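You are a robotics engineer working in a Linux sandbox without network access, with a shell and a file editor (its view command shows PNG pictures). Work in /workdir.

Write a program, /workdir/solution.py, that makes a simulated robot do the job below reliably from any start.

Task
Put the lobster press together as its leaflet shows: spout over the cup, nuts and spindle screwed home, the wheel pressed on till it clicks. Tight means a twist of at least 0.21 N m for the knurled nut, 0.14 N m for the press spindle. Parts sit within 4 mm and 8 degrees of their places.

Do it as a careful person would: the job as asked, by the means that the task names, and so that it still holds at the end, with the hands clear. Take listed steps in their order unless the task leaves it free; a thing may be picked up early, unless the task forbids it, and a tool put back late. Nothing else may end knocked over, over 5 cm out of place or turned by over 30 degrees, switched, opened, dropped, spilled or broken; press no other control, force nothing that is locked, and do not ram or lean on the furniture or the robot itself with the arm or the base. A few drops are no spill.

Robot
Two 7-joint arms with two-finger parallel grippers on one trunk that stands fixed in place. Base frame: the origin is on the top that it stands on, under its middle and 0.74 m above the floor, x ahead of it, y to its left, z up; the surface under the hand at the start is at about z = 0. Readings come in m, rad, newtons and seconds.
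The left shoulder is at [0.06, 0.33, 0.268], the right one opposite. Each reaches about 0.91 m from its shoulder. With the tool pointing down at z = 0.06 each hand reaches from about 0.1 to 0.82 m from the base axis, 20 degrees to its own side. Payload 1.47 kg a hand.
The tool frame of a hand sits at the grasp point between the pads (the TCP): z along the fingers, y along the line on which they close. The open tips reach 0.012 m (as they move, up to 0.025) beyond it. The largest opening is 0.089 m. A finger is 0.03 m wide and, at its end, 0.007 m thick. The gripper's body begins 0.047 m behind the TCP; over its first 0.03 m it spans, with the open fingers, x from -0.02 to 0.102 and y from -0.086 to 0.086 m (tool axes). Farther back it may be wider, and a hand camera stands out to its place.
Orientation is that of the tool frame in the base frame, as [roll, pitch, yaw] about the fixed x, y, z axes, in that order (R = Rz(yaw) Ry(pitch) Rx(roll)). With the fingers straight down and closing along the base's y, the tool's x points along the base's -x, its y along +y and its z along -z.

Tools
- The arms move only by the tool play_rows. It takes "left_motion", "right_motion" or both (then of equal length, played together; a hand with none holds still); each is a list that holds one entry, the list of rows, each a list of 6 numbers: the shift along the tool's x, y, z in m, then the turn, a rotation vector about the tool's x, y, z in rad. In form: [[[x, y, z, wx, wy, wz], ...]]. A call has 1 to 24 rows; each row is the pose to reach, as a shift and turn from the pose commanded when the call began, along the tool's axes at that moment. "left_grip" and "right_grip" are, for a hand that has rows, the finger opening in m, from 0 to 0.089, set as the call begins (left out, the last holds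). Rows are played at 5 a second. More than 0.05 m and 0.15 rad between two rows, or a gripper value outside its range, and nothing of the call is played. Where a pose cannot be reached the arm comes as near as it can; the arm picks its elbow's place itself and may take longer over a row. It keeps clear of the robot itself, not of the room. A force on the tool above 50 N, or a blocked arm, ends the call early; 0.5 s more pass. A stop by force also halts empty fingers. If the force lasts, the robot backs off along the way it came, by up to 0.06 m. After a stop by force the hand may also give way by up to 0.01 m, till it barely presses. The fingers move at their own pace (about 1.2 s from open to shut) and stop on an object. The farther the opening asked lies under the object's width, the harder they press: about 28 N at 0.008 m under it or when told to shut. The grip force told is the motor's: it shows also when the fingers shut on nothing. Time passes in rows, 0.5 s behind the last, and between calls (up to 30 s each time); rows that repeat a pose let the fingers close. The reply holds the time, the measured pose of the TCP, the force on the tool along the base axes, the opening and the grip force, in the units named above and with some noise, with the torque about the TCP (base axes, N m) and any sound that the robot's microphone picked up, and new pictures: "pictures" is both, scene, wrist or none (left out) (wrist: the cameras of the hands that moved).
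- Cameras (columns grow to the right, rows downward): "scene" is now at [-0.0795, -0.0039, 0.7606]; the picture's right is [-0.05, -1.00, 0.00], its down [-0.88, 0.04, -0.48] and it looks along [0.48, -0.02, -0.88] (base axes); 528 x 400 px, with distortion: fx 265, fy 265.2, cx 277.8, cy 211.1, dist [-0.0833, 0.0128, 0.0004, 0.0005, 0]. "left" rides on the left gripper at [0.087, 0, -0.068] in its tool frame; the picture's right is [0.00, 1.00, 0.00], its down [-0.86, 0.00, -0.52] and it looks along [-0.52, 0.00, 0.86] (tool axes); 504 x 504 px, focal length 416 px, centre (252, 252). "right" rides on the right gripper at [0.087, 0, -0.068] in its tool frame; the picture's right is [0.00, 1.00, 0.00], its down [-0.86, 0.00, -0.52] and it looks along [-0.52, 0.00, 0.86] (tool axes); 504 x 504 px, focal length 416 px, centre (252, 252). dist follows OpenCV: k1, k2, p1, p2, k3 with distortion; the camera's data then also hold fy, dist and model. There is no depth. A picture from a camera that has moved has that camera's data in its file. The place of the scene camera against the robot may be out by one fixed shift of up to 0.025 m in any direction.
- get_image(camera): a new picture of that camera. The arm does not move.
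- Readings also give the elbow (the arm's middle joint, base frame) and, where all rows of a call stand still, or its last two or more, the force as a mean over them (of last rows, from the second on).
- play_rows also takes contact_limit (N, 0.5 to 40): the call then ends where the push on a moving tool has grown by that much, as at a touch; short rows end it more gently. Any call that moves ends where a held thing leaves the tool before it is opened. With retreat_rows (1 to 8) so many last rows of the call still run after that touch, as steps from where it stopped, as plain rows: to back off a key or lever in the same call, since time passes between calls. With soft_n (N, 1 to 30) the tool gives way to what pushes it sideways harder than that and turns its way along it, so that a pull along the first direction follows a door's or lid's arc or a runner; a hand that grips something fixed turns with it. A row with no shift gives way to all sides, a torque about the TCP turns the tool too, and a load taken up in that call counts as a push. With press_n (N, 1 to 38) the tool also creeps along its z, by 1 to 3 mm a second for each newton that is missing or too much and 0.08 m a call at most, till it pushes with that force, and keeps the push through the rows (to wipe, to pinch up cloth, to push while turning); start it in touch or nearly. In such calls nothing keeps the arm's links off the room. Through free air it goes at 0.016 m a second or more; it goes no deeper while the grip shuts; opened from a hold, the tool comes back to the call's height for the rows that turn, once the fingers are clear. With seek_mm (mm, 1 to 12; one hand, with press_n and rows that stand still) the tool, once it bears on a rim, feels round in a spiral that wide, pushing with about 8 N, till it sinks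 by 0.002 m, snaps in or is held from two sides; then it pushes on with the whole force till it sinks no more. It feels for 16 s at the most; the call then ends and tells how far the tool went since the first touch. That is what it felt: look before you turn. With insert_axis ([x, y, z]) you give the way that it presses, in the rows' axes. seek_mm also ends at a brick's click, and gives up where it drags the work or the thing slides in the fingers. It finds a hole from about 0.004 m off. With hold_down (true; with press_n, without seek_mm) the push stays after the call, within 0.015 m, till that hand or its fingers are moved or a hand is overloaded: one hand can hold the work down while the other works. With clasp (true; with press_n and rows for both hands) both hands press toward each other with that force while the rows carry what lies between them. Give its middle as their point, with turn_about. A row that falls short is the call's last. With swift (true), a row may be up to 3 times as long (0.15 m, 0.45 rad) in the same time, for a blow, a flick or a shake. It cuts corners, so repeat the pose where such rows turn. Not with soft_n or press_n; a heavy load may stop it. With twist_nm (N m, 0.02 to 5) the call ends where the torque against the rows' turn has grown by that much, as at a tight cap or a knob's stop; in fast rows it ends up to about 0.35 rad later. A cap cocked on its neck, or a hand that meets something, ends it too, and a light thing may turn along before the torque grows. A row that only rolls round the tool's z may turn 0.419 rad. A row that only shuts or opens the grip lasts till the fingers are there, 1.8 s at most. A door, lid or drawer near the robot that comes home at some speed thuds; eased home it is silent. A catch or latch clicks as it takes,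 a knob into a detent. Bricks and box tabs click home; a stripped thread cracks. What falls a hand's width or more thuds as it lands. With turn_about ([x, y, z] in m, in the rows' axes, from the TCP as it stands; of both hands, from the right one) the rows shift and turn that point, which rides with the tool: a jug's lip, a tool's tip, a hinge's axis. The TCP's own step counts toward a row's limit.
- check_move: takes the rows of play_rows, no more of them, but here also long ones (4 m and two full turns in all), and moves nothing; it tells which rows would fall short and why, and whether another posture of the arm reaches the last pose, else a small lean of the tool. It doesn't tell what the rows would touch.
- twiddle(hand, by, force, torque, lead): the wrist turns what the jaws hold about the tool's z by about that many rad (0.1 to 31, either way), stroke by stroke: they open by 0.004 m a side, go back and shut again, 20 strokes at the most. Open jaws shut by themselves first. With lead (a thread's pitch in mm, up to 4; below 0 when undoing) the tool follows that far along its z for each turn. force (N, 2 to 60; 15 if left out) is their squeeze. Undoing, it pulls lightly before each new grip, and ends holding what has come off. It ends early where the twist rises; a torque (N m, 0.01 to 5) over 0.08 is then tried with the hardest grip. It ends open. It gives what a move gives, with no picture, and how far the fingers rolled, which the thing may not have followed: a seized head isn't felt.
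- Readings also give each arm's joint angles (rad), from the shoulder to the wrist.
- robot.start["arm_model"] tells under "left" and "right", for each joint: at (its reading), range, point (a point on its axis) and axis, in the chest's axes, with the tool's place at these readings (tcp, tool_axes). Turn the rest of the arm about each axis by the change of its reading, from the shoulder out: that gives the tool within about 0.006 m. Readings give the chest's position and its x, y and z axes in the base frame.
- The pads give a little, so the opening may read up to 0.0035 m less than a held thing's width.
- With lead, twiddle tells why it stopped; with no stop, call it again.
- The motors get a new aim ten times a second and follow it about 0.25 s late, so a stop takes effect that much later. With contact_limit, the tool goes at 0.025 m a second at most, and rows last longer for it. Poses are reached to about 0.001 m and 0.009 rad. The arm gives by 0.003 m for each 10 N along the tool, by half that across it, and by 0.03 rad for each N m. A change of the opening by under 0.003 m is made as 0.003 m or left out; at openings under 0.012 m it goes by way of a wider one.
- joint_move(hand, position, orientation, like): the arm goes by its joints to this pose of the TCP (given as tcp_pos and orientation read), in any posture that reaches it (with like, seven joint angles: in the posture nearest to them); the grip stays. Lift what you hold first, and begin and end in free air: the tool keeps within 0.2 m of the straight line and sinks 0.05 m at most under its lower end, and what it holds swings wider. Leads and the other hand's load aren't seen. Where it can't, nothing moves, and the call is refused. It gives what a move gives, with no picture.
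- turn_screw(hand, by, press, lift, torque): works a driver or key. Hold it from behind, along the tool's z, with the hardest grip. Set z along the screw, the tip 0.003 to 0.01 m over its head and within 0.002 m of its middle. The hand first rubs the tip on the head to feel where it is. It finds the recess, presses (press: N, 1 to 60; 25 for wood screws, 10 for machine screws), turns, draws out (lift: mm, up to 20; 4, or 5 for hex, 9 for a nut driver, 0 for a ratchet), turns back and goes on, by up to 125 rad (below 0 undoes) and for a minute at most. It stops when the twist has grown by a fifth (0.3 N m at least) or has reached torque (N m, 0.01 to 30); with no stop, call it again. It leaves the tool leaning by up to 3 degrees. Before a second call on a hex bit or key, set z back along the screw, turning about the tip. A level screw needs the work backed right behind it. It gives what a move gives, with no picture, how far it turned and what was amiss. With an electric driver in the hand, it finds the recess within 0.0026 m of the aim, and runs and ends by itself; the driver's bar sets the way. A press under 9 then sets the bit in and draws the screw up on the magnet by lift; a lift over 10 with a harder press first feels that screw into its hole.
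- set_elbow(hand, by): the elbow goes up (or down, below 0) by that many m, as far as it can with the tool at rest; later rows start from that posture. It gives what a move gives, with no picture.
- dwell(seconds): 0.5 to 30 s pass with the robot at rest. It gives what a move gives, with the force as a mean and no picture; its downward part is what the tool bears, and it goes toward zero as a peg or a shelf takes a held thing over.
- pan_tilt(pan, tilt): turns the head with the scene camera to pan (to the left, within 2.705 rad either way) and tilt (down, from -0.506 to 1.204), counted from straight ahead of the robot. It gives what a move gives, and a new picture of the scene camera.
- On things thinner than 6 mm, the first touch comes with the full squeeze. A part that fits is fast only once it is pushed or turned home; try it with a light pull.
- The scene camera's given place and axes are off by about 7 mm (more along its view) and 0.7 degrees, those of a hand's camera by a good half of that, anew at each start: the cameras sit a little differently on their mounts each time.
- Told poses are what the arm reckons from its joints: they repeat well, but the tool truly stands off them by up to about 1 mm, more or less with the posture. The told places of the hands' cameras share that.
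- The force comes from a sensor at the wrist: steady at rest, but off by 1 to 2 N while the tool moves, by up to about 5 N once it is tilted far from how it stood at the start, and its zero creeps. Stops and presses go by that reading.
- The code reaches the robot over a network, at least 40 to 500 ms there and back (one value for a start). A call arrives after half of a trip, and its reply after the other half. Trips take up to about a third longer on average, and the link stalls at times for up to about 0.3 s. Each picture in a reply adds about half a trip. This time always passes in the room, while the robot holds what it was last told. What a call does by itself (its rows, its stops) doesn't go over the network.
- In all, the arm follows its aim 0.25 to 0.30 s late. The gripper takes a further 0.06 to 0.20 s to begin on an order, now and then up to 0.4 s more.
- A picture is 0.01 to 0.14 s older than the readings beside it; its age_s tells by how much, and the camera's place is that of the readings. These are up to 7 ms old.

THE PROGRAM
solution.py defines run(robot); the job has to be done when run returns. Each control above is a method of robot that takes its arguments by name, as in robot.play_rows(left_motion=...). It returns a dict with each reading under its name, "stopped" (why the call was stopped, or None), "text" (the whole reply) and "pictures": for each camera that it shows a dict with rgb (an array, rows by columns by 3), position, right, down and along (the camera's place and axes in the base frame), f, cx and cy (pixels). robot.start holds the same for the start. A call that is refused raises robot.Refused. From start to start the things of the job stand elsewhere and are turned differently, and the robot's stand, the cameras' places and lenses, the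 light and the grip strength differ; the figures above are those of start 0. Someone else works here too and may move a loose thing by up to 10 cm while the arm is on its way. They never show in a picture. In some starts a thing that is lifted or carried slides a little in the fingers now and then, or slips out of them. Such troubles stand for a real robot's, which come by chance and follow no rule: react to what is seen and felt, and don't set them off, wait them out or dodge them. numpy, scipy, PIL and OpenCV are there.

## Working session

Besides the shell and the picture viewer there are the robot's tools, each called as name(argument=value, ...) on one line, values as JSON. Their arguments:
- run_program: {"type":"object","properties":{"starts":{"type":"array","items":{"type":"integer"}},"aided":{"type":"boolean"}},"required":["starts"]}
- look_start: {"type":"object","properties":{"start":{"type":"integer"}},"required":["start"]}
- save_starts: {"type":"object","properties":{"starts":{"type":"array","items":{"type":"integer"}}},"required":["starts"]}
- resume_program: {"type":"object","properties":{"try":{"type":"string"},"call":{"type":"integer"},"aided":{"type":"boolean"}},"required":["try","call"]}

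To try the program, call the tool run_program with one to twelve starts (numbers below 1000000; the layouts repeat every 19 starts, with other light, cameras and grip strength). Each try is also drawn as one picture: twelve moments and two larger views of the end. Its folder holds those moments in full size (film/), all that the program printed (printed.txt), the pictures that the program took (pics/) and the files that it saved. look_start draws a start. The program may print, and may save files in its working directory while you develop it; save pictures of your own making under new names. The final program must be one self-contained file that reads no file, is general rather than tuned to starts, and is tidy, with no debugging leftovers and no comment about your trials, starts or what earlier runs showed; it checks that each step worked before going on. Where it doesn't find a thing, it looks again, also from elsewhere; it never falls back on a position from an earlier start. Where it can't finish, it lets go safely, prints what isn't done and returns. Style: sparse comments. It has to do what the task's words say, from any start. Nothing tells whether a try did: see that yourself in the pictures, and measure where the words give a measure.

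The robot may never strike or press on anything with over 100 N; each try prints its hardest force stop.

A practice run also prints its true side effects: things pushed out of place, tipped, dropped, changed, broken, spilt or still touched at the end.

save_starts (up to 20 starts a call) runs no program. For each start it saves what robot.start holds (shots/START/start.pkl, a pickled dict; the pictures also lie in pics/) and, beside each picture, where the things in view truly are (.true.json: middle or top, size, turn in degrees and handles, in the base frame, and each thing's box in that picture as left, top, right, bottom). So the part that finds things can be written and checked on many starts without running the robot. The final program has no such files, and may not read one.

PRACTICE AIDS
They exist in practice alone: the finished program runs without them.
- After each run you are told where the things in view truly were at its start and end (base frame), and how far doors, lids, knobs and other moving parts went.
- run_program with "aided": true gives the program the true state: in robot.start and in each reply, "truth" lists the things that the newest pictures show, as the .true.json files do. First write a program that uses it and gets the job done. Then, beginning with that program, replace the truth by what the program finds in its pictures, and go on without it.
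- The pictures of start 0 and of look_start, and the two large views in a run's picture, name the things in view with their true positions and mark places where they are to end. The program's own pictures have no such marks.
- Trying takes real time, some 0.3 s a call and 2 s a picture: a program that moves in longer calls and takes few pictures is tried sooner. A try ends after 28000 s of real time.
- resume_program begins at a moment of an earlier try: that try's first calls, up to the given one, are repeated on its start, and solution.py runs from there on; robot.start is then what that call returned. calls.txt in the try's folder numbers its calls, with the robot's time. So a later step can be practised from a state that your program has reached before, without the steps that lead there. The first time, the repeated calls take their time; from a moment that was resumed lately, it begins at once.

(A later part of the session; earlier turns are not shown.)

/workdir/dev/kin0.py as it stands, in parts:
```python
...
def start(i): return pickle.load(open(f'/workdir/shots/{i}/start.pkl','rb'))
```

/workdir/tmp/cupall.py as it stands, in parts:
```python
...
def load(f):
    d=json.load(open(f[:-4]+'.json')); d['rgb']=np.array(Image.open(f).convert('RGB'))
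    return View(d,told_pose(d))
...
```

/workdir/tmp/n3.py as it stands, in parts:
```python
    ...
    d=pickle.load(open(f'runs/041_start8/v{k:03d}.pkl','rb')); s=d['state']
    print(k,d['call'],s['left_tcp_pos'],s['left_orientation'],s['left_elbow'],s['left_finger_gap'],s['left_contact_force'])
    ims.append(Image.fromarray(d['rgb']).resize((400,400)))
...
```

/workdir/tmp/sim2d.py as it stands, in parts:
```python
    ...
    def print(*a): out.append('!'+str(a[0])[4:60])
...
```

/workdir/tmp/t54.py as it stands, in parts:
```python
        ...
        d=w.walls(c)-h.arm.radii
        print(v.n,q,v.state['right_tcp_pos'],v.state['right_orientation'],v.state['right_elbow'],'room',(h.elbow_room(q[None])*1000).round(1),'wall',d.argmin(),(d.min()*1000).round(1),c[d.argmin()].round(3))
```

resume_program(try="044_start169", call=48, aided=false)

```text
start 169: the program crashed; ended at 118 s after 0 calls; force stops 0; side effects: none; picture: runs/046_start169/film.png
truly, at the start (base frame, m): juice pot middle [0.348, 0.151, 0.033], turned -58.0 degrees; strainer basket middle [0.452, 0.335, 0.041], turned 34.0 degrees; press ram middle [0.271, 0.336, 0.049], turned 132.0 degrees; sauce cup middle [0.144, 0.002, 0.016], turned 7.0 degrees; column foot middle [0.116, 0.066, 0.009], turned -160.0 degrees; fluted column middle [0.407, -0.144, 0.058], turned -87.0 degrees; column foot middle [0.292, -0.302, 0.017], turned -135.0 degrees; fluted column middle [0.41, -0.204, 0.058], turned -87.0 degrees; press bridge middle [0.239, -0.132, 0.017], turned 170.0 degrees; knurled nut middle [0.095, -0.176, 0.013], turned -168.0 degrees; press spindle middle [0.414, -0.03, 0.029], turned -3.0 degrees; hand wheel middle [0.431, -0.296, 0.022], turned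 75.0 degrees; lobster press leaflet middle [0.578, 0.03, 0.133], turned -89.0 degrees; parts board middle [0.331, -0.228, 0.019], turned -87.0 degrees
truly, at the end (base frame, m): juice pot middle [0.348, 0.151, 0.033], turned -58.0 degrees; strainer basket middle [0.452, 0.335, 0.041], turned 34.0 degrees; press ram middle [0.271, 0.336, 0.049], turned 132.0 degrees; sauce cup middle [0.254, 0.004, 0.038], turned 16.0 degrees; column foot middle [0.116, 0.066, 0.009], turned -160.0 degrees; fluted column middle [0.407, -0.144, 0.058], turned -87.0 degrees; column foot middle [0.292, -0.302, 0.017], turned -135.0 degrees; fluted column middle [0.41, -0.204, 0.058], turned -87.0 degrees; press bridge middle [0.239, -0.132, 0.017], turned 170.0 degrees; knurled nut middle [0.095, -0.176, 0.013], turned -168.0 degrees; knurled nut middle [0.248, -0.438, 0.013], turned 107.0 degrees; press spindle middle [0.414, -0.03, 0.029], turned -3.0 degrees; hand wheel middle [0.431, -0.296, 0.022], turned 75.0 degrees; parts board middle [0.331, -0.228, 0.019], turned -87.0 degrees; lobster press leaflet middle [0.578, 0.03, 0.133], turned -89.0 degrees
~^^^^^^^^^^^^^^^
  File "<frozen runpy>", line 294, in run_path
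  File "<frozen runpy>", line 98, in _run_module_code
  File "<frozen runpy>", line 88, in _run_code
  File "solution.py", line 2557, in <module>
    ARM_MODEL = {"left": {"at": [0.68138, 0.03246, 0.13212, 1.54619, -0.00367, 1.56364, -2.32757], "range": [[-3.05433, 3.05433], [-2.02458, 2.05949], [-3.05433, 3.05433], [-0.05236, 3.15905], [-3.05433, 3.05433], [-1.65806, 3.10669], [-3.05433, 3.05433]], "point": [[0.06, 0.33, 0.0], [0.06, 0.33, 0.0], [0.0674, 0.324, 0.2929], [0.1034, 0.2859, 0.2912], [0.3394, 0.0368, 0.3661], [0.3394, 0.0368, 0.3661], [0.3916, -0.0184, 0.2691]], "axis": [[0.0, 0.0, -1.0], [0.6298, 0.7768, 0.0], [-0.0252, 0.0205, -0.9995], [0.7266, 0.6871, -0.0043], [-0.687, 0.7266, 0.0076], [0.7266, 0.6871, -0.0006], [0.0007, 0.0001, 1.0]], "slides": [false, false, false, false, false, false, false], "tcp": [0.3915, -0.0184, 0.1193], "tool_axes": [[-1.0, -0.0007, 0.0007], [-0.0007, 1.0, -0.0001], [-0.0007, -0.0001, -1.0]]}, "right": {"at": [-0.90042, -0.77021, 0.46338, 2.1499, 0.3187, 1.70135, 2.62672], "range": [[-3.05433, 3.05433], [-2.02458, 2.05949], [-3.05433, 3.05433], [-0.05236, 3.15905], [-3.05433, 3.05433], [-1.65806, 3.10669], [-3.05433, 3.05433]], "point": [[0.06, -0.33, 0.0], [0.06, -0.33, 0.0], [-0.0667, -0.1701, 0.2104], [-0.0274, -0.182, 0.243], [0.2722, -0.323, 0.36], [0.2722, -0.323, 0.36], [0.3382, -0.3603, 0.2629]], "axis": [[0.0, 0.0, 1.0], [0.7836, 0.6212, 0.0], [-0.4325, 0.5456, 0.7178], [0.5016, 0.8072, -0.3112], [0.8638, -0.4872, 0.1285], [0.4914, 0.8709, -0.0006], [-0.0017, 0.0003, -1.0]], "slides": [false, false, false, false, false, false, false], "tcp": [0.3379, -0.3603, 0.1131], "tool_axes": [[-1.0, -0.0012, 0.0017], [-0.0012, 1.0, 0.0003], [-0.0017, 0.0003, -1.0]]}}
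                                                                                                                                                                                                                                                                                                                                                                                                                                                                                                                                                                                                                                                     ^^^^^
NameError: name 'false' is not defined. Did you mean: 'False'?
```

```bash
cd /workdir && cp tmp/final_v5.py solution.py; ls runs | tail -2
```

```text
045_start169
046_start169
```

```bash
cd /workdir && sed 's/^ARM_MODEL = /false = False\nARM_MODEL = /' runs/046_start169/solution.py > solution.py && python -B -c "import solution; print('ok', list(solution.ARM_MODEL))"
```

```text
ok ['left', 'right']
```

resume_program(try="044_start169", call=48, aided=false)

```text
start 169: the program crashed; ended at 151 s after 18 calls; force stops 0; side effects: none; picture: runs/047_start169/film.png
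truly, at the start (base frame, m): juice pot middle [0.348, 0.151, 0.033], turned -58.0 degrees; strainer basket middle [0.452, 0.335, 0.041], turned 34.0 degrees; press ram middle [0.271, 0.336, 0.049], turned 132.0 degrees; sauce cup middle [0.144, 0.002, 0.016], turned 7.0 degrees; column foot middle [0.116, 0.066, 0.009], turned -160.0 degrees; fluted column middle [0.407, -0.144, 0.058], turned -87.0 degrees; column foot middle [0.292, -0.302, 0.017], turned -135.0 degrees; fluted column middle [0.41, -0.204, 0.058], turned -87.0 degrees; press bridge middle [0.239, -0.132, 0.017], turned 170.0 degrees; knurled nut middle [0.095, -0.176, 0.013], turned -168.0 degrees; press spindle middle [0.414, -0.03, 0.029], turned -3.0 degrees; hand wheel middle [0.431, -0.296, 0.022], turned 75.0 degrees; lobster press leaflet middle [0.578, 0.03, 0.133], turned -89.0 degrees; parts board middle [0.331, -0.228, 0.019], turned -87.0 degrees
truly, at the end (base frame, m): juice pot middle [0.348, 0.151, 0.033], turned -58.0 degrees; strainer basket middle [0.452, 0.335, 0.041], turned 34.0 degrees; press ram middle [0.271, 0.336, 0.049], turned 132.0 degrees; sauce cup middle [0.254, 0.004, 0.038], turned 16.0 degrees; column foot middle [0.116, 0.066, 0.009], turned -160.0 degrees; fluted column middle [0.407, -0.144, 0.058], turned -87.0 degrees; column foot middle [0.292, -0.302, 0.017], turned -135.0 degrees; fluted column middle [0.41, -0.204, 0.058], turned -87.0 degrees; press bridge middle [0.239, -0.132, 0.017], turned 170.0 degrees; knurled nut middle [0.095, -0.176, 0.013], turned -168.0 degrees; knurled nut middle [0.248, -0.438, 0.013], turned 107.0 degrees; press spindle middle [0.414, -0.03, 0.029], turned -3.0 degrees; hand wheel middle [0.431, -0.296, 0.022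], turned 75.0 degrees; parts board middle [0.331, -0.228, 0.019], turned -87.0 degrees; lobster press leaflet middle [0.578, 0.03, 0.133], turned -89.0 degrees
The bench: the press is not in sight.
The bench: the press is not in sight.
The bench: the press is not in sight.
Traceback (most recent call last):
  File "solution.py", line 2542, in run
    job.survey()
    ~~~~~~~~~~^^
  File "solution.py", line 2150, in survey
    raise Hopeless("the bench could not be surveyed")
<run_path>.Hopeless: the bench could not be surveyed
```

```bash
cd /workdir && cp tmp/final_v5.py solution.py; ls runs | tail -2
```

```text
046_start169
047_start169
```

```bash
cd /workdir && python - <<'E'
import pickle, numpy as np
s=pickle.load(open('shots/17/start.pkl','rb'))
t=open('runs/047_start169/solution.py').read()
L=lambda k: np.asarray(s[k]).tolist()
pre=f'''    robot.play_rows(right_motion=[[[0, 0, -0.04 * i, 0, 0, 0] for i in (1, 2, 3)]])
    r = robot.joint_move(hand="right", position=[0.338, -0.36, 0.38], orientation={L("right_orientation")}, like={L("right_joint angles")})
    robot.start.update({{k: v for k, v in r.items() if k != "pictures"}})
    pics = {{c:'''
assert t.count('    pics = {c:')==1
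open('solution.py','w').write(t.replace('    pics = {c:',pre))
print(L('right_tcp_pos'),L('left_tcp_pos'))
E
python -B -c "import solution; print('ok')"
```

```text
[0.338, -0.3603, 0.3811] [0.3915, -0.0182, 0.3872]
ok
```

resume_program(try="044_start169", call=48, aided=false)

```text
start 169: the program ran to its end; ended at 250 s after 62 calls; force stops 0; side effects: none; picture: runs/048_start169/film.png
truly, at the start (base frame, m): juice pot middle [0.348, 0.151, 0.033], turned -58.0 degrees; strainer basket middle [0.452, 0.335, 0.041], turned 34.0 degrees; press ram middle [0.271, 0.336, 0.049], turned 132.0 degrees; sauce cup middle [0.144, 0.002, 0.016], turned 7.0 degrees; column foot middle [0.116, 0.066, 0.009], turned -160.0 degrees; fluted column middle [0.407, -0.144, 0.058], turned -87.0 degrees; column foot middle [0.292, -0.302, 0.017], turned -135.0 degrees; fluted column middle [0.41, -0.204, 0.058], turned -87.0 degrees; press bridge middle [0.239, -0.132, 0.017], turned 170.0 degrees; knurled nut middle [0.095, -0.176, 0.013], turned -168.0 degrees; press spindle middle [0.414, -0.03, 0.029], turned -3.0 degrees; hand wheel middle [0.431, -0.296, 0.022], turned 75.0 degrees; lobster press leaflet middle [0.578, 0.03, 0.133], turned -89.0 degrees; parts board middle [0.331, -0.228, 0.019], turned -87.0 degrees
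truly, at the end (base frame, m): juice pot middle [0.348, 0.151, 0.033], turned -58.0 degrees; strainer basket middle [0.452, 0.335, 0.041], turned 34.0 degrees; press ram middle [0.271, 0.336, 0.049], turned 132.0 degrees; sauce cup middle [0.254, 0.003, 0.036], turned 18.0 degrees; column foot middle [0.116, 0.066, 0.009], turned -160.0 degrees; fluted column middle [0.407, -0.144, 0.058], turned -87.0 degrees; column foot middle [0.292, -0.302, 0.017], turned -135.0 degrees; fluted column middle [0.41, -0.204, 0.058], turned -87.0 degrees; press bridge middle [0.239, -0.132, 0.017], turned 170.0 degrees; knurled nut middle [0.095, -0.176, 0.013], turned -168.0 degrees; knurled nut middle [0.248, -0.438, 0.013], turned 107.0 degrees; press spindle middle [0.414, -0.03, 0.029], turned -3.0 degrees; hand wheel middle [0.431, -0.296, 0.022], turned 75.0 degrees
[('cup', array([0.2541, 0.0032, 0.0375]), 7.2)]
The cup: doesn't sit right.
[('cup', array([0.2533, 0.0032, 0.037 ]), 7.3)]
after 0.8192860612347643 0.056745437940987194
```

```bash
cd /workdir && cp tmp/final_v5.py solution.py; ls runs | tail -2
```

```text
047_start169
048_start169
```

```bash
cd /workdir && cmp solution.py tmp/final_v5.py && grep -c "^def run" solution.py && tail -18 solution.py
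```

```text
1
                    hand.park()


def run(robot):
    job = Job(robot)
    try:
        job.survey()
        job.make_room()
        for step in STEPS:
            job.carry_out(step)
        with job.recovering("press"):
            job.review()
    except Hopeless as trouble:
        print(f"Giving up: {trouble}.")
    finally:
        job.withdraw()
    left = [step.shape.name for step in STEPS if step not in job.done]
    print("Not done: " + ", ".join(left) + "." if left else "The press is put together.")
```

run_program(starts=[180,181,182,183,184,185,186,187,188,189], aided=false)

```text
start 180: the program ran to its end; ended at 1442 s after 501 calls; force stops 0; side effects: none; picture: runs/049_start180/film.png
truly, at the start (base frame, m): juice pot middle [0.372, 0.355, 0.033], turned -131.0 degrees; strainer basket middle [0.233, 0.303, 0.041], turned 0.0 degrees; press ram middle [0.062, 0.111, 0.049], turned 147.0 degrees; sauce cup middle [0.225, 0.215, 0.016], turned -134.0 degrees; fluted column middle [0.346, -0.128, 0.058], turned -90.0 degrees; column foot middle [0.364, -0.021, 0.009], turned -105.0 degrees; fluted column middle [0.346, -0.188, 0.058], turned -90.0 degrees; press bridge middle [0.186, -0.185, 0.017], turned -69.0 degrees; knurled nut middle [0.152, 0.07, 0.013], turned 91.0 degrees; knurled nut middle [0.102, -0.112, 0.013], turned 58.0 degrees; press spindle middle [0.047, -0.22, 0.029], turned 160.0 degrees; hand wheel middle [0.495, -0.302, 0.014], turned 106.0 degrees; lobster press leaflet middle [0.521, 0.013, 0.133], turned -92.0 degrees; parts board middle [0.266, -0.208, 0.019], turned -90.0 degrees
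truly, at the end (base frame, m): juice pot middle [0.271, 0.055, 0.053], turned -91.0 degrees; strainer basket middle [0.286, 0.054, 0.065], turned -1.0 degrees; press ram middle [0.286, 0.054, 0.077], turned 147.0 degrees; sauce cup middle [0.204, 0.053, 0.036], turned -75.0 degrees; column foot middle [0.286, 0.133, 0.029], turned -11.0 degrees; fluted column middle [0.286, 0.134, 0.088], turned -91.0 degrees; column foot middle [0.286, -0.027, 0.029], turned -43.0 degrees; fluted column middle [0.286, -0.026, 0.088], turned -91.0 degrees; press bridge middle [0.285, 0.054, 0.147], turned -90.0 degrees; knurled nut middle [0.286, -0.026, 0.168], turned 69.0 degrees; knurled nut middle [0.286, 0.134, 0.168], turned 25.0 degrees; press spindle middle [0.285, 0.054, 0.157], turned 174.0 degrees; hand wheel middle [0.285, 0.054, 0.185], turned 95.0 degrees
The foot: can't be grasped as it lies.
The foot: can't be grasped as it lies.
The foot: had to be pushed elsewhere first.
The foot: had to be set down elsewhere first.
The press is put together.

start 181: the program ran to its end; ended at 1269 s after 436 calls; force stops 0; side effects: none; picture: runs/049_start181/film.png
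truly, at the start (base frame, m): juice pot middle [0.444, 0.296, 0.033], turned -69.0 degrees; strainer basket middle [0.474, 0.447, 0.041], turned 81.0 degrees; press ram middle [0.218, 0.422, 0.049], turned 60.0 degrees; sauce cup middle [0.207, 0.229, 0.016], turned -177.0 degrees; column foot middle [0.244, 0.124, 0.009], turned 12.0 degrees; fluted column middle [0.446, -0.078, 0.058], turned -90.0 degrees; column foot middle [0.478, 0.002, 0.009], turned 66.0 degrees; fluted column middle [0.446, -0.138, 0.058], turned -90.0 degrees; press bridge middle [0.221, -0.174, 0.014], turned -127.0 degrees; knurled nut middle [0.279, -0.046, 0.021], turned -150.0 degrees; knurled nut middle [0.326, -0.306, 0.013], turned 155.0 degrees; press spindle middle [0.403, -0.125, 0.037], turned -32.0 degrees; hand wheel middle [0.494, -0.252, 0.015], turned 12.0 degrees; parts board middle [0.366, -0.158, 0.019], turned -90.0 degrees; lobster press leaflet middle [0.631, 0.132, 0.133], turned -91.0 degrees
truly, at the end (base frame, m): juice pot middle [0.372, 0.103, 0.053], turned -90.0 degrees; strainer basket middle [0.387, 0.104, 0.065], turned 80.0 degrees; press ram middle [0.387, 0.104, 0.077], turned 60.0 degrees; sauce cup middle [0.304, 0.104, 0.036], turned -127.0 degrees; column foot middle [0.386, 0.185, 0.029], turned -48.0 degrees; fluted column middle [0.387, 0.024, 0.088], turned -90.0 degrees; column foot middle [0.386, 0.024, 0.029], turned -4.0 degrees; fluted column middle [0.386, 0.184, 0.088], turned -90.0 degrees; press bridge middle [0.386, 0.103, 0.147], turned -90.0 degrees; knurled nut middle [0.386, 0.184, 0.168], turned -170.0 degrees; knurled nut middle [0.386, 0.024, 0.168], turned 132.0 degrees; press spindle middle [0.386, 0.103, 0.157],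 turned -30.0 degrees; hand wheel middle [0.386, 0.103, 0.185], turned 30.0 degrees; parts board middle [0.366, -0.158, 0.019], turned -90.0 degrees
The foot: had to be set down elsewhere first.
The press is put together.

start 182: the program ran to its end; ended at 1275 s after 436 calls; force stops 0; side effects: none; picture: runs/049_start182/film.png
truly, at the start (base frame, m): juice pot middle [0.302, 0.256, 0.033], turned 84.0 degrees; strainer basket middle [0.445, 0.374, 0.041], turned 180.0 degrees; press ram middle [0.183, 0.45, 0.049], turned 61.0 degrees; sauce cup middle [0.47, 0.114, 0.016], turned -129.0 degrees; column foot middle [0.209, 0.138, 0.009], turned -166.0 degrees; fluted column middle [0.446, -0.078, 0.058], turned -90.0 degrees; column foot middle [0.389, -0.346, 0.009], turned 56.0 degrees; fluted column middle [0.446, -0.138, 0.058], turned -90.0 degrees; press bridge middle [0.146, -0.048, 0.009], turned 64.0 degrees; knurled nut middle [0.187, -0.248, 0.013], turned 124.0 degrees; knurled nut middle [0.243, -0.336, 0.013], turned -133.0 degrees; press spindle middle [0.351, -0.013, 0.029], turned 82.0 degrees; hand wheel middle [0.418, -0.213, 0.022], turned -90.0 degrees; lobster press leaflet middle [0.628, 0.132, 0.133], turned -89.0 degrees; parts board middle [0.366, -0.158, 0.019], turned -90.0 degrees
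truly, at the end (base frame, m): juice pot middle [0.371, 0.104, 0.053], turned -91.0 degrees; strainer basket middle [0.386, 0.105, 0.065], turned -161.0 degrees; press ram middle [0.386, 0.104, 0.077], turned 40.0 degrees; sauce cup middle [0.305, 0.104, 0.036], turned -129.0 degrees; column foot middle [0.386, 0.184, 0.029], turned 44.0 degrees; fluted column middle [0.386, 0.024, 0.088], turned -70.0 degrees; column foot middle [0.386, 0.024, 0.029], turned -173.0 degrees; fluted column middle [0.386, 0.184, 0.088], turned -120.0 degrees; press bridge middle [0.386, 0.104, 0.147], turned 90.0 degrees; knurled nut middle [0.386, 0.024, 0.168], turned 61.0 degrees; knurled nut middle [0.386, 0.184, 0.168], turned -166.0 degrees; press spindle middle [0.386, 0.104, 0.157], turned 114.0 degrees; hand wheel middle [0.386, 0.104, 0.185], turned -90.0 degrees; parts board middle [0.366, -0.158, 0.019], turned -90.0 degrees
The press is put together.

start 183: the program ran to its end; ended at 1433 s after 463 calls; force stops 0; side effects: none; picture: runs/049_start183/film.png
truly, at the start (base frame, m): juice pot middle [0.281, 0.189, 0.033], turned 90.0 degrees; strainer basket middle [0.403, 0.323, 0.041], turned -60.0 degrees; press ram middle [0.201, 0.344, 0.049], turned -96.0 degrees; sauce cup middle [0.06, 0.182, 0.016], turned -81.0 degrees; column foot middle [0.269, -0.309, 0.017], turned 3.0 degrees; fluted column middle [0.335, -0.17, 0.058], turned -90.0 degrees; fluted column middle [0.335, -0.23, 0.058], turned -90.0 degrees; press bridge middle [0.169, -0.25, 0.017], turned -90.0 degrees; knurled nut middle [0.226, -0.22, 0.021], turned -138.0 degrees; knurled nut middle [0.058, -0.215, 0.013], turned 136.0 degrees; press spindle middle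 [0.392, -0.005, 0.029], turned 153.0 degrees; hand wheel middle [0.375, -0.332, 0.02], turned 71.0 degrees; lobster press leaflet middle [0.529, -0.028, 0.133], turned -89.0 degrees
truly, at the end (base frame, m): juice pot middle [0.271, 0.004, 0.053], turned -90.0 degrees; strainer basket middle [0.286, 0.003, 0.065], turned -61.0 degrees; press ram middle [0.286, 0.004, 0.077], turned -96.0 degrees; sauce cup middle [0.204, 0.004, 0.036], turned -21.0 degrees; column foot middle [0.286, 0.085, 0.029], turned 153.0 degrees; fluted column middle [0.286, -0.077, 0.088], turned -89.0 degrees; column foot middle [0.287, -0.076, 0.029], turned 15.0 degrees; fluted column middle [0.286, 0.085, 0.088], turned -91.0 degrees; press bridge middle [0.286, 0.004, 0.147], turned -90.0 degrees; knurled nut middle [0.286, 0.084, 0.168], turned -159.0 degrees; knurled nut middle [0.286, -0.076, 0.168], turned 98.0 degrees; press spindle middle [0.286, 0.004, 0.157], turned 117.0 degrees; hand wheel middle [0.286, 0.004, 0.185], turned 90.0 degrees
The foot: has to wait till the column is moved.
The foot: has slid too far in the fingers.
The press is put together.

start 184: the program ran to its end; ended at 1395 s after 432 calls; force stops 0; side effects: none; picture: runs/049_start184/film.png
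truly, at the start (base frame, m): juice pot middle [0.452, 0.333, 0.033], turned 3.0 degrees; strainer basket middle [0.179, 0.466, 0.041], turned 109.0 degrees; press ram middle [0.179, 0.101, 0.049], turned 26.0 degrees; sauce cup middle [0.352, 0.331, 0.016], turned 131.0 degrees; column foot middle [0.641, -0.192, 0.009], turned -103.0 degrees; fluted column middle [0.446, -0.078, 0.058], turned -90.0 degrees; column foot middle [0.164, 0.009, 0.009], turned -22.0 degrees; fluted column middle [0.446, -0.138, 0.058], turned -90.0 degrees; press bridge middle [0.33, -0.328, 0.009], turned -14.0 degrees; knurled nut middle [0.354, -0.019, 0.013], turned 19.0 degrees; knurled nut middle [0.156, -0.101, 0.013], turned -73.0 degrees; press spindle middle [0.456, 0.126, 0.029], turned -15.0 degrees; hand wheel middle [0.418, -0.213, 0.022], turned -90.0 degrees; parts board middle [0.366, -0.158, 0.019], turned -90.0 degrees
truly, at the end (base frame, m): juice pot middle [0.371, 0.104, 0.053], turned -90.0 degrees; strainer basket middle [0.386, 0.104, 0.065], turned 111.0 degrees; press ram middle [0.386, 0.104, 0.077], turned 25.0 degrees; sauce cup middle [0.305, 0.104, 0.036], turned 126.0 degrees; column foot middle [0.386, 0.023, 0.029], turned -74.0 degrees; fluted column middle [0.386, 0.024, 0.088], turned -70.0 degrees; column foot middle [0.387, 0.184, 0.029], turned 38.0 degrees; fluted column middle [0.387, 0.184, 0.088], turned -119.0 degrees; press bridge middle [0.387, 0.103, 0.147], turned -90.0 degrees; knurled nut middle [0.386, 0.024, 0.168], turned -7.0 degrees; knurled nut middle [0.386, 0.184, 0.168], turned -94.0 degrees; press spindle middle [0.387, 0.103, 0.157], turned 38.0 degrees; hand wheel middle [0.387, 0.103, 0.185], turned -90.0 degrees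; parts board middle [0.366, -0.158, 0.019], turned -90.0 degrees
The press is put together.

start 185: the program ran to its end; ended at 1266 s after 430 calls; force stops 0; side effects: none; picture: runs/049_start185/film.png
truly, at the start (base frame, m): juice pot middle [0.343, 0.31, 0.033], turned -104.0 degrees; strainer basket middle [0.397, 0.493, 0.041], turned 89.0 degrees; press ram middle [0.276, 0.444, 0.049], turned -118.0 degrees; sauce cup middle [0.185, 0.244, 0.016], turned 94.0 degrees; column foot middle [0.155, 0.008, 0.009], turned 130.0 degrees; fluted column middle [0.396, -0.078, 0.058], turned -90.0 degrees; column foot middle [0.191, 0.083, 0.009], turned -40.0 degrees; fluted column middle [0.396, -0.138, 0.058], turned -90.0 degrees; press bridge middle [0.23, -0.158, 0.017], turned -90.0 degrees; knurled nut middle [0.442, -0.031, 0.013], turned -54.0 degrees; knurled nut middle [0.206, -0.294, 0.013], turned 13.0 degrees; press spindle middle [0.275, -0.201, 0.037], turned 12.0 degrees; hand wheel middle [0.395, -0.231, 0.022], turned -70.0 degrees; lobster press leaflet middle [0.566, 0.221, 0.133], turned -92.0 degrees; parts board middle [0.316, -0.158, 0.019], turned -90.0 degrees
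truly, at the end (base frame, m): juice pot middle [0.321, 0.104, 0.053], turned -89.0 degrees; strainer basket middle [0.336, 0.103, 0.065], turned 69.0 degrees; press ram middle [0.337, 0.103, 0.077], turned -118.0 degrees; sauce cup middle [0.255, 0.103, 0.036], turned 64.0 degrees; column foot middle [0.336, 0.183, 0.029], turned -159.0 degrees; fluted column middle [0.336, 0.185, 0.088], turned -74.0 degrees; column foot middle [0.336, 0.025, 0.029], turned 29.0 degrees; fluted column middle [0.336, 0.025, 0.088], turned -91.0 degrees; press bridge middle [0.337, 0.104, 0.147], turned -90.0 degrees; knurled nut middle [0.336, 0.184, 0.168], turned -85.0 degrees; knurled nut middle [0.336, 0.024, 0.168], turned 18.0 degrees; press spindle middle [0.337, 0.104, 0.157], turned 16.0 degrees; hand wheel middle [0.337, 0.104, 0.185], turned -30.0 degrees
The press is put together.

start 186: the program ran to its end; ended at 1290 s after 443 calls; force stops 0; side effects: none; picture: runs/049_start186/film.png
truly, at the start (base frame, m): juice pot middle [0.416, 0.292, 0.033], turned -87.0 degrees; strainer basket middle [0.474, 0.476, 0.041], turned -45.0 degrees; press ram middle [0.177, 0.261, 0.049], turned 169.0 degrees; sauce cup middle [0.239, 0.034, 0.016], turned -20.0 degrees; column foot middle [0.304, -0.059, 0.017], turned -95.0 degrees; fluted column middle [0.446, -0.078, 0.058], turned -90.0 degrees; column foot middle [0.359, -0.333, 0.009], turned 167.0 degrees; fluted column middle [0.446, -0.138, 0.058], turned -90.0 degrees; press bridge middle [0.253, -0.203, 0.017], turned -72.0 degrees; knurled nut middle [0.484, -0.021, 0.013], turned -131.0 degrees; knurled nut middle [0.37, -0.19, 0.021], turned -137.0 degrees; press spindle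 middle [0.121, -0.018, 0.029], turned -171.0 degrees; hand wheel middle [0.475, -0.245, 0.022], turned -174.0 degrees; lobster press leaflet middle [0.627, 0.13, 0.133], turned -89.0 degrees; parts board middle [0.366, -0.158, 0.019], turned -90.0 degrees
truly, at the end (base frame, m): juice pot middle [0.371, 0.103, 0.053], turned -90.0 degrees; strainer basket middle [0.386, 0.104, 0.065], turned -45.0 degrees; press ram middle [0.386, 0.104, 0.077], turned -160.0 degrees; sauce cup middle [0.303, 0.104, 0.036], turned -18.0 degrees; column foot middle [0.387, 0.184, 0.029], turned -134.0 degrees; fluted column middle [0.386, 0.185, 0.088], turned -76.0 degrees; column foot middle [0.387, 0.024, 0.029], turned 65.0 degrees; fluted column middle [0.386, 0.024, 0.088], turned -94.0 degrees; press bridge middle [0.386, 0.104, 0.147], turned -90.0 degrees; knurled nut middle [0.386, 0.184, 0.168], turned -150.0 degrees; knurled nut middle [0.386, 0.024, 0.168], turned -158.0 degrees; press spindle middle [0.386, 0.104, 0.157], turned 133.0 degrees; hand wheel middle [0.386, 0.104, 0.185], turned -150.0 degrees; parts board middle [0.366, -0.158, 0.019], turned -90.0 degrees
The wheel: slipped out of the fingers.
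The press is put together.

start 187: the program ran to its end; ended at 1416 s after 473 calls; force stops 0; side effects: none; picture: runs/049_start187/film.png
truly, at the start (base frame, m): juice pot middle [0.365, 0.155, 0.033], turned -70.0 degrees; strainer basket middle [0.292, 0.348, 0.041], turned -56.0 degrees; press ram middle [0.226, 0.108, 0.049], turned -165.0 degrees; sauce cup middle [0.076, 0.111, 0.016], turned -125.0 degrees; column foot middle [0.416, -0.032, 0.009], turned -5.0 degrees; fluted column middle [0.419, -0.278, 0.058], turned -89.0 degrees; column foot middle [0.445, -0.38, 0.017], turned -96.0 degrees; fluted column middle [0.42, -0.338, 0.058], turned -89.0 degrees; knurled nut middle [0.329, -0.181, 0.013], turned 24.0 degrees; knurled nut middle [0.267, -0.197, 0.013], turned -111.0 degrees; press spindle middle [0.497, -0.279, 0.029], turned 100.0 degrees; hand wheel middle [0.082, -0.176, 0.014], turned 83.0 degrees; lobster press leaflet middle [0.573, -0.031, 0.133], turned -90.0 degrees; parts board middle [0.34, -0.359, 0.019], turned -89.0 degrees
truly, at the end (base frame, m): juice pot middle [0.321, -0.047, 0.053], turned -89.0 degrees; strainer basket middle [0.336, -0.046, 0.065], turned -54.0 degrees; press ram middle [0.336, -0.045, 0.077], turned -165.0 degrees; sauce cup middle [0.253, -0.045, 0.036], turned -134.0 degrees; column foot middle [0.336, -0.127, 0.029], turned -25.0 degrees; fluted column middle [0.336, 0.035, 0.088], turned -89.0 degrees; column foot middle [0.336, 0.033, 0.029], turned 34.0 degrees; fluted column middle [0.336, -0.126, 0.088], turned -89.0 degrees; press bridge middle [0.337, -0.046, 0.147], turned 90.0 degrees; knurled nut middle [0.336, -0.126, 0.168], turned -12.0 degrees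; knurled nut middle [0.336, 0.034, 0.168], turned -140.0 degrees; press spindle middle [0.337, -0.046, 0.157], turned 113.0 degrees; hand wheel middle [0.337, -0.046, 0.185], turned 87.0 degrees; parts board middle [0.34, -0.359, 0.019], turned -89.0 degrees
The pot: is no longer where it was.
The foot: had to be set down elsewhere first.
The nut: slipped out of the fingers.
The press is put together.

start 188: the program ran to its end; ended at 1227 s after 428 calls; force stops 0; side effects: none; picture: runs/049_start188/film.png
truly, at the start (base frame, m): juice pot middle [0.348, 0.151, 0.033], turned -58.0 degrees; strainer basket middle [0.452, 0.335, 0.041], turned 34.0 degrees; press ram middle [0.271, 0.336, 0.049], turned 132.0 degrees; sauce cup middle [0.144, 0.002, 0.016], turned 7.0 degrees; column foot middle [0.116, 0.066, 0.009], turned -160.0 degrees; fluted column middle [0.407, -0.144, 0.058], turned -87.0 degrees; column foot middle [0.292, -0.302, 0.017], turned -135.0 degrees; fluted column middle [0.41, -0.204, 0.058], turned -87.0 degrees; press bridge middle [0.239, -0.132, 0.017], turned 170.0 degrees; knurled nut middle [0.095, -0.176, 0.013], turned -168.0 degrees; press spindle middle [0.414, -0.03, 0.029], turned -3.0 degrees; hand wheel middle [0.431, -0.296, 0.022], turned 75.0 degrees; lobster press leaflet middle [0.578, 0.03, 0.133], turned -89.0 degrees; parts board middle [0.331, -0.228, 0.019], turned -87.0 degrees
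truly, at the end (base frame, m): juice pot middle [0.322, 0.004, 0.053], turned -90.0 degrees; strainer basket middle [0.336, 0.003, 0.065], turned 11.0 degrees; press ram middle [0.336, 0.003, 0.077], turned 133.0 degrees; sauce cup middle [0.255, 0.004, 0.036], turned 17.0 degrees; column foot middle [0.336, 0.084, 0.029], turned -150.0 degrees; fluted column middle [0.337, 0.084, 0.088], turned -86.0 degrees; column foot middle [0.335, -0.076, 0.029], turned 5.0 degrees; fluted column middle [0.336, -0.076, 0.088], turned -87.0 degrees; press bridge middle [0.336, 0.004, 0.147], turned 90.0 degrees; knurled nut middle [0.336, 0.084, 0.168], turned -171.0 degrees; knurled nut middle [0.336, -0.076, 0.168], turned 43.0 degrees; hand wheel middle [0.336, 0.004, 0.185], turned 90.0 degrees
The basket: is no longer where it was.
The press is put together.

start 189: the program ran to its end; ended at 1186 s after 421 calls; force stops 0; side effects: none; picture: runs/049_start189/film.png
truly, at the start (base frame, m): juice pot middle [0.42, 0.052, 0.033], turned -17.0 degrees; strainer basket middle [0.282, 0.165, 0.041], turned -16.0 degrees; press ram middle [0.08, 0.111, 0.049], turned -116.0 degrees; sauce cup middle [0.266, 0.068, 0.016], turned -96.0 degrees; column foot middle [0.611, -0.369, 0.009], turned 89.0 degrees; fluted column middle [0.452, -0.304, 0.058], turned -87.0 degrees; column foot middle [0.217, -0.126, 0.009], turned -107.0 degrees; fluted column middle [0.454, -0.364, 0.058], turned -87.0 degrees; press bridge middle [0.212, -0.454, 0.014], turned 34.0 degrees; knurled nut middle [0.3, -0.23, 0.013], turned 172.0 degrees; knurled nut middle [0.413, -0.404, 0.021], turned 72.0 degrees; press spindle middle [0.457, -0.114, 0.029],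 turned 172.0 degrees; hand wheel middle [0.471, -0.529, 0.015], turned 138.0 degrees; lobster press leaflet middle [0.618, -0.058, 0.133], turned -90.0 degrees; parts board middle [0.375, -0.388, 0.019], turned -87.0 degrees
truly, at the end (base frame, m): juice pot middle [0.371, -0.097, 0.053], turned -90.0 degrees; strainer basket middle [0.386, -0.097, 0.065], turned 23.0 degrees; press ram middle [0.385, -0.096, 0.077], turned -116.0 degrees; sauce cup middle [0.303, -0.097, 0.036], turned -156.0 degrees; column foot middle [0.386, -0.177, 0.029], turned 127.0 degrees; fluted column middle [0.386, -0.016, 0.088], turned -87.0 degrees; column foot middle [0.385, -0.016, 0.029], turned -118.0 degrees; fluted column middle [0.386, -0.177, 0.088], turned -87.0 degrees; press bridge middle [0.385, -0.096, 0.147], turned 90.0 degrees; knurled nut middle [0.386, -0.176, 0.168], turned 152.0 degrees; knurled nut middle [0.386, -0.016, 0.168], turned 54.0 degrees; press spindle middle [0.385, -0.096, 0.157], turned 126.0 degrees; hand wheel middle [0.385, -0.096, 0.185], turned 150.0 degrees; parts board middle [0.375, -0.388, 0.019], turned -87.0 degrees
The press is put together.
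```

```bash
cd /workdir; ls runs | tail -10
```

```text
049_start180
049_start181
049_start182
049_start183
049_start184
049_start185
049_start186
049_start187
049_start188
049_start189
```

```bash
cd /workdir && sed -i "s/^rs=.*/rs=sorted(glob.glob('runs\/049*'))/" tmp/cupall.py && timeout 100 python -B tmp/cupall.py; cmp solution.py runs/049_start189/solution.py && echo "solution.py = tested file"; python - <<'E'
import glob, os
from PIL import Image, ImageDraw
W=Image.new('RGB',(400*5,400*2))
for i,r in enumerate(sorted(glob.glob('runs/049*'))):
    f=sorted(glob.glob(r+'/pics/*.png'))[-1]
    im=Image.open(f).convert('RGB').resize((400,400)); ImageDraw.Draw(im).text((5,5),r[-3:],fill=(255,0,0))
    W.paste(im,(400*(i%5),400*(i//5)))
W.save('tmp/ends049.png')
E
```

```text
049_start180 096_right.png base 0.77 | seated 0.79 ev 70 | loose 0.80 ev +1.3 tilt 0.4 | multi 0.80 ev +2.0 tilt 0.4
049_start181 068_right.png base 0.76 | seated 0.73 ev 54 | loose 0.75 ev +4.9 tilt 1.3 | multi 0.76 ev +5.8 tilt 1.2
049_start182 080_left.png base 0.79 | seated 0.82 ev 77 | loose 0.83 ev +0.6 tilt 0.2 | multi 0.83 ev +1.4 tilt 0.1
049_start183 071_left.png base 0.73 | seated 0.71 ev 46 | loose 0.73 ev +3.2 tilt 1.0 | multi 0.73 ev +6.4 tilt 0.8
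049_start184 090_left.png base 0.82 | seated 0.77 ev 67 | loose 0.78 ev +1.0 tilt 0.3 | multi 0.79 ev +2.7 tilt 0.6
049_start185 065_left.png base 0.79 | seated 0.88 ev 81 | loose 0.88 ev -0.1 tilt 0.2 | multi 0.88 ev +0.0 tilt 0.2
049_start186 069_right.png base 0.76 | seated 0.81 ev 69 | loose 0.82 ev +2.9 tilt 0.9 | multi 0.80 ev +4.1 tilt 1.2
049_start187 070_right.png base 0.77 | seated 0.80 ev 72 | loose 0.80 ev -0.1 tilt 0.2 | multi 0.81 ev +0.4 tilt 0.2
049_start188 064_right.png base 0.79 | seated 0.81 ev 74 | loose 0.81 ev +0.5 tilt 0.1 | multi 0.82 ev +1.4 tilt 0.1
049_start189 068_left.png base 0.76 | seated 0.71 ev 54 | loose 0.71 ev +1.6 tilt 0.8 | multi 0.72 ev +1.9 tilt 0.8
solution.py = tested file
```

View /workdir/runs/049_start188/film.png

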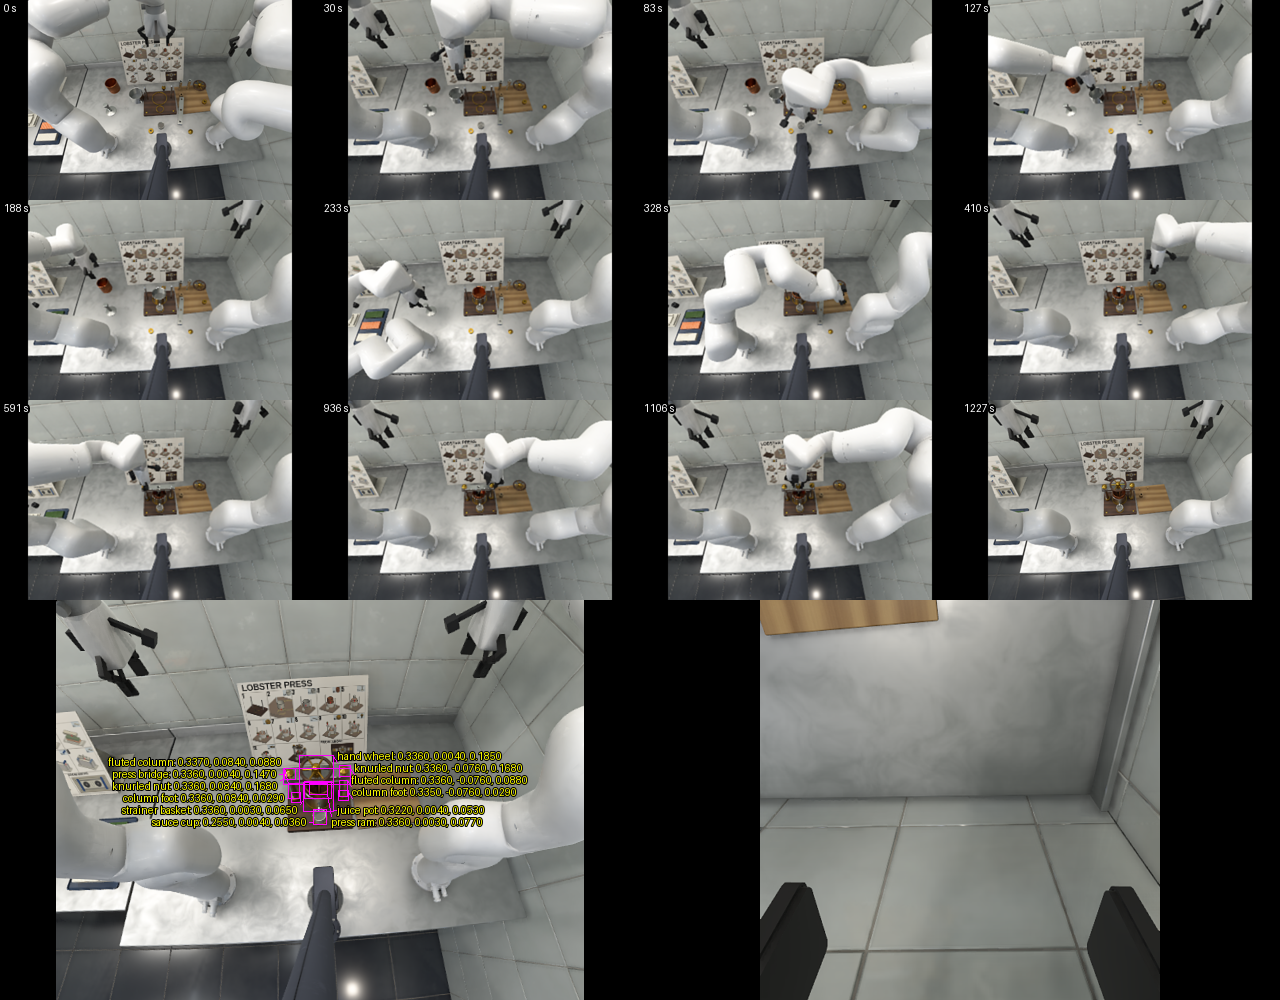

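View /workdir/tmp/ends049.png

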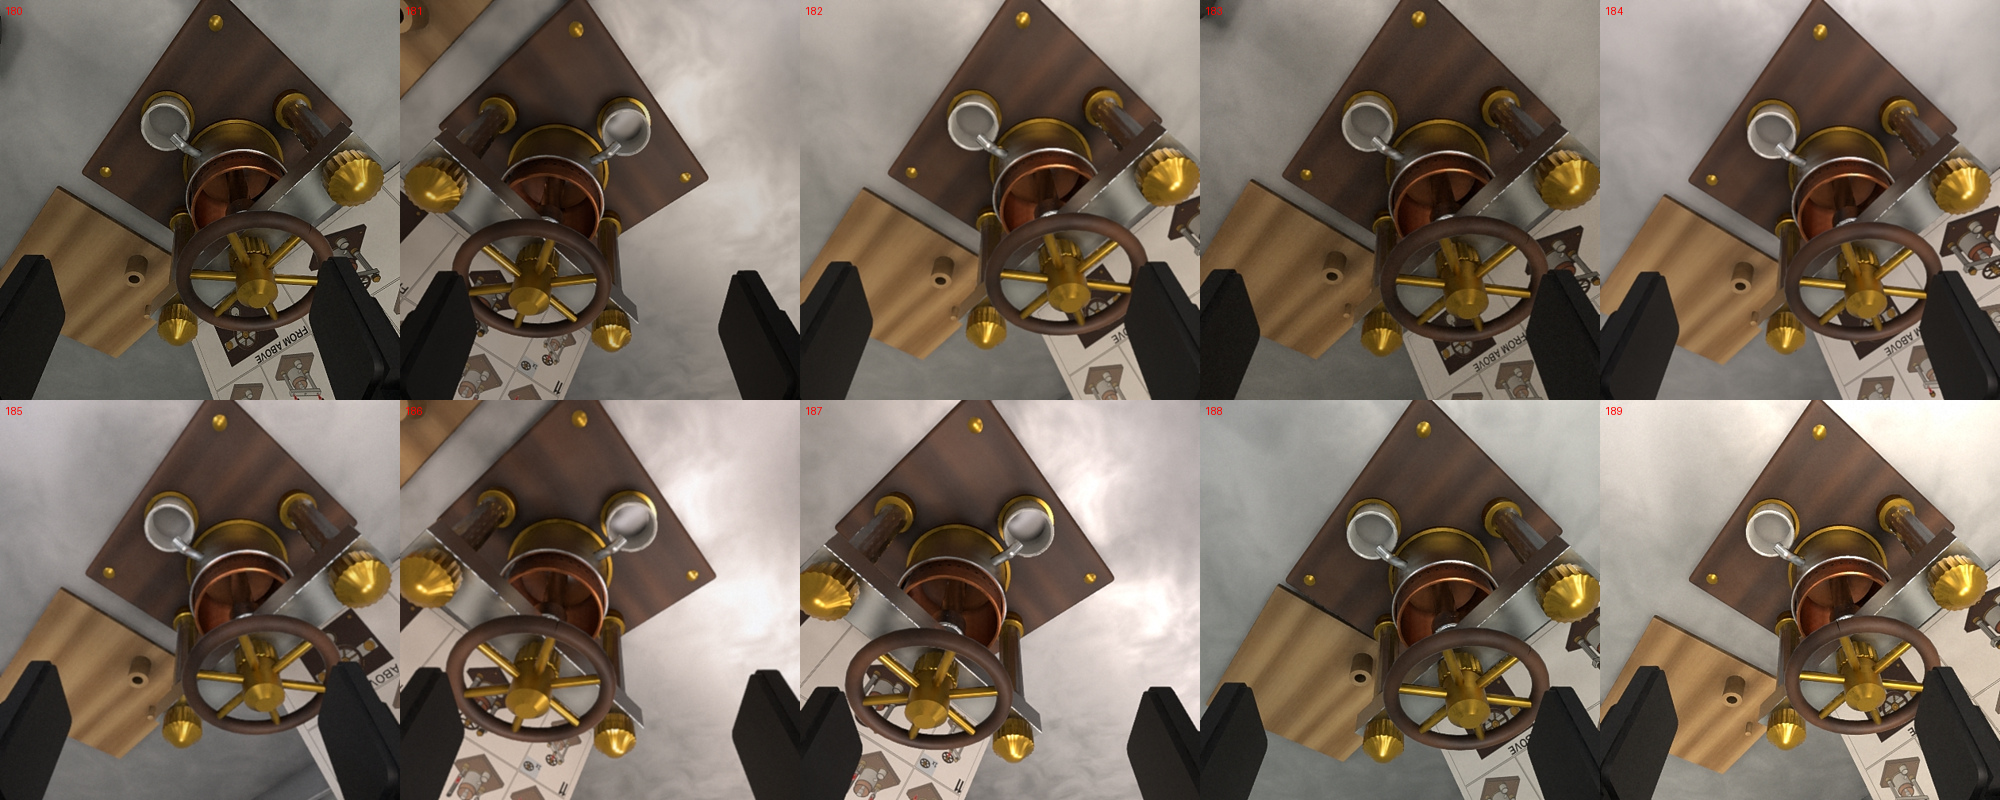

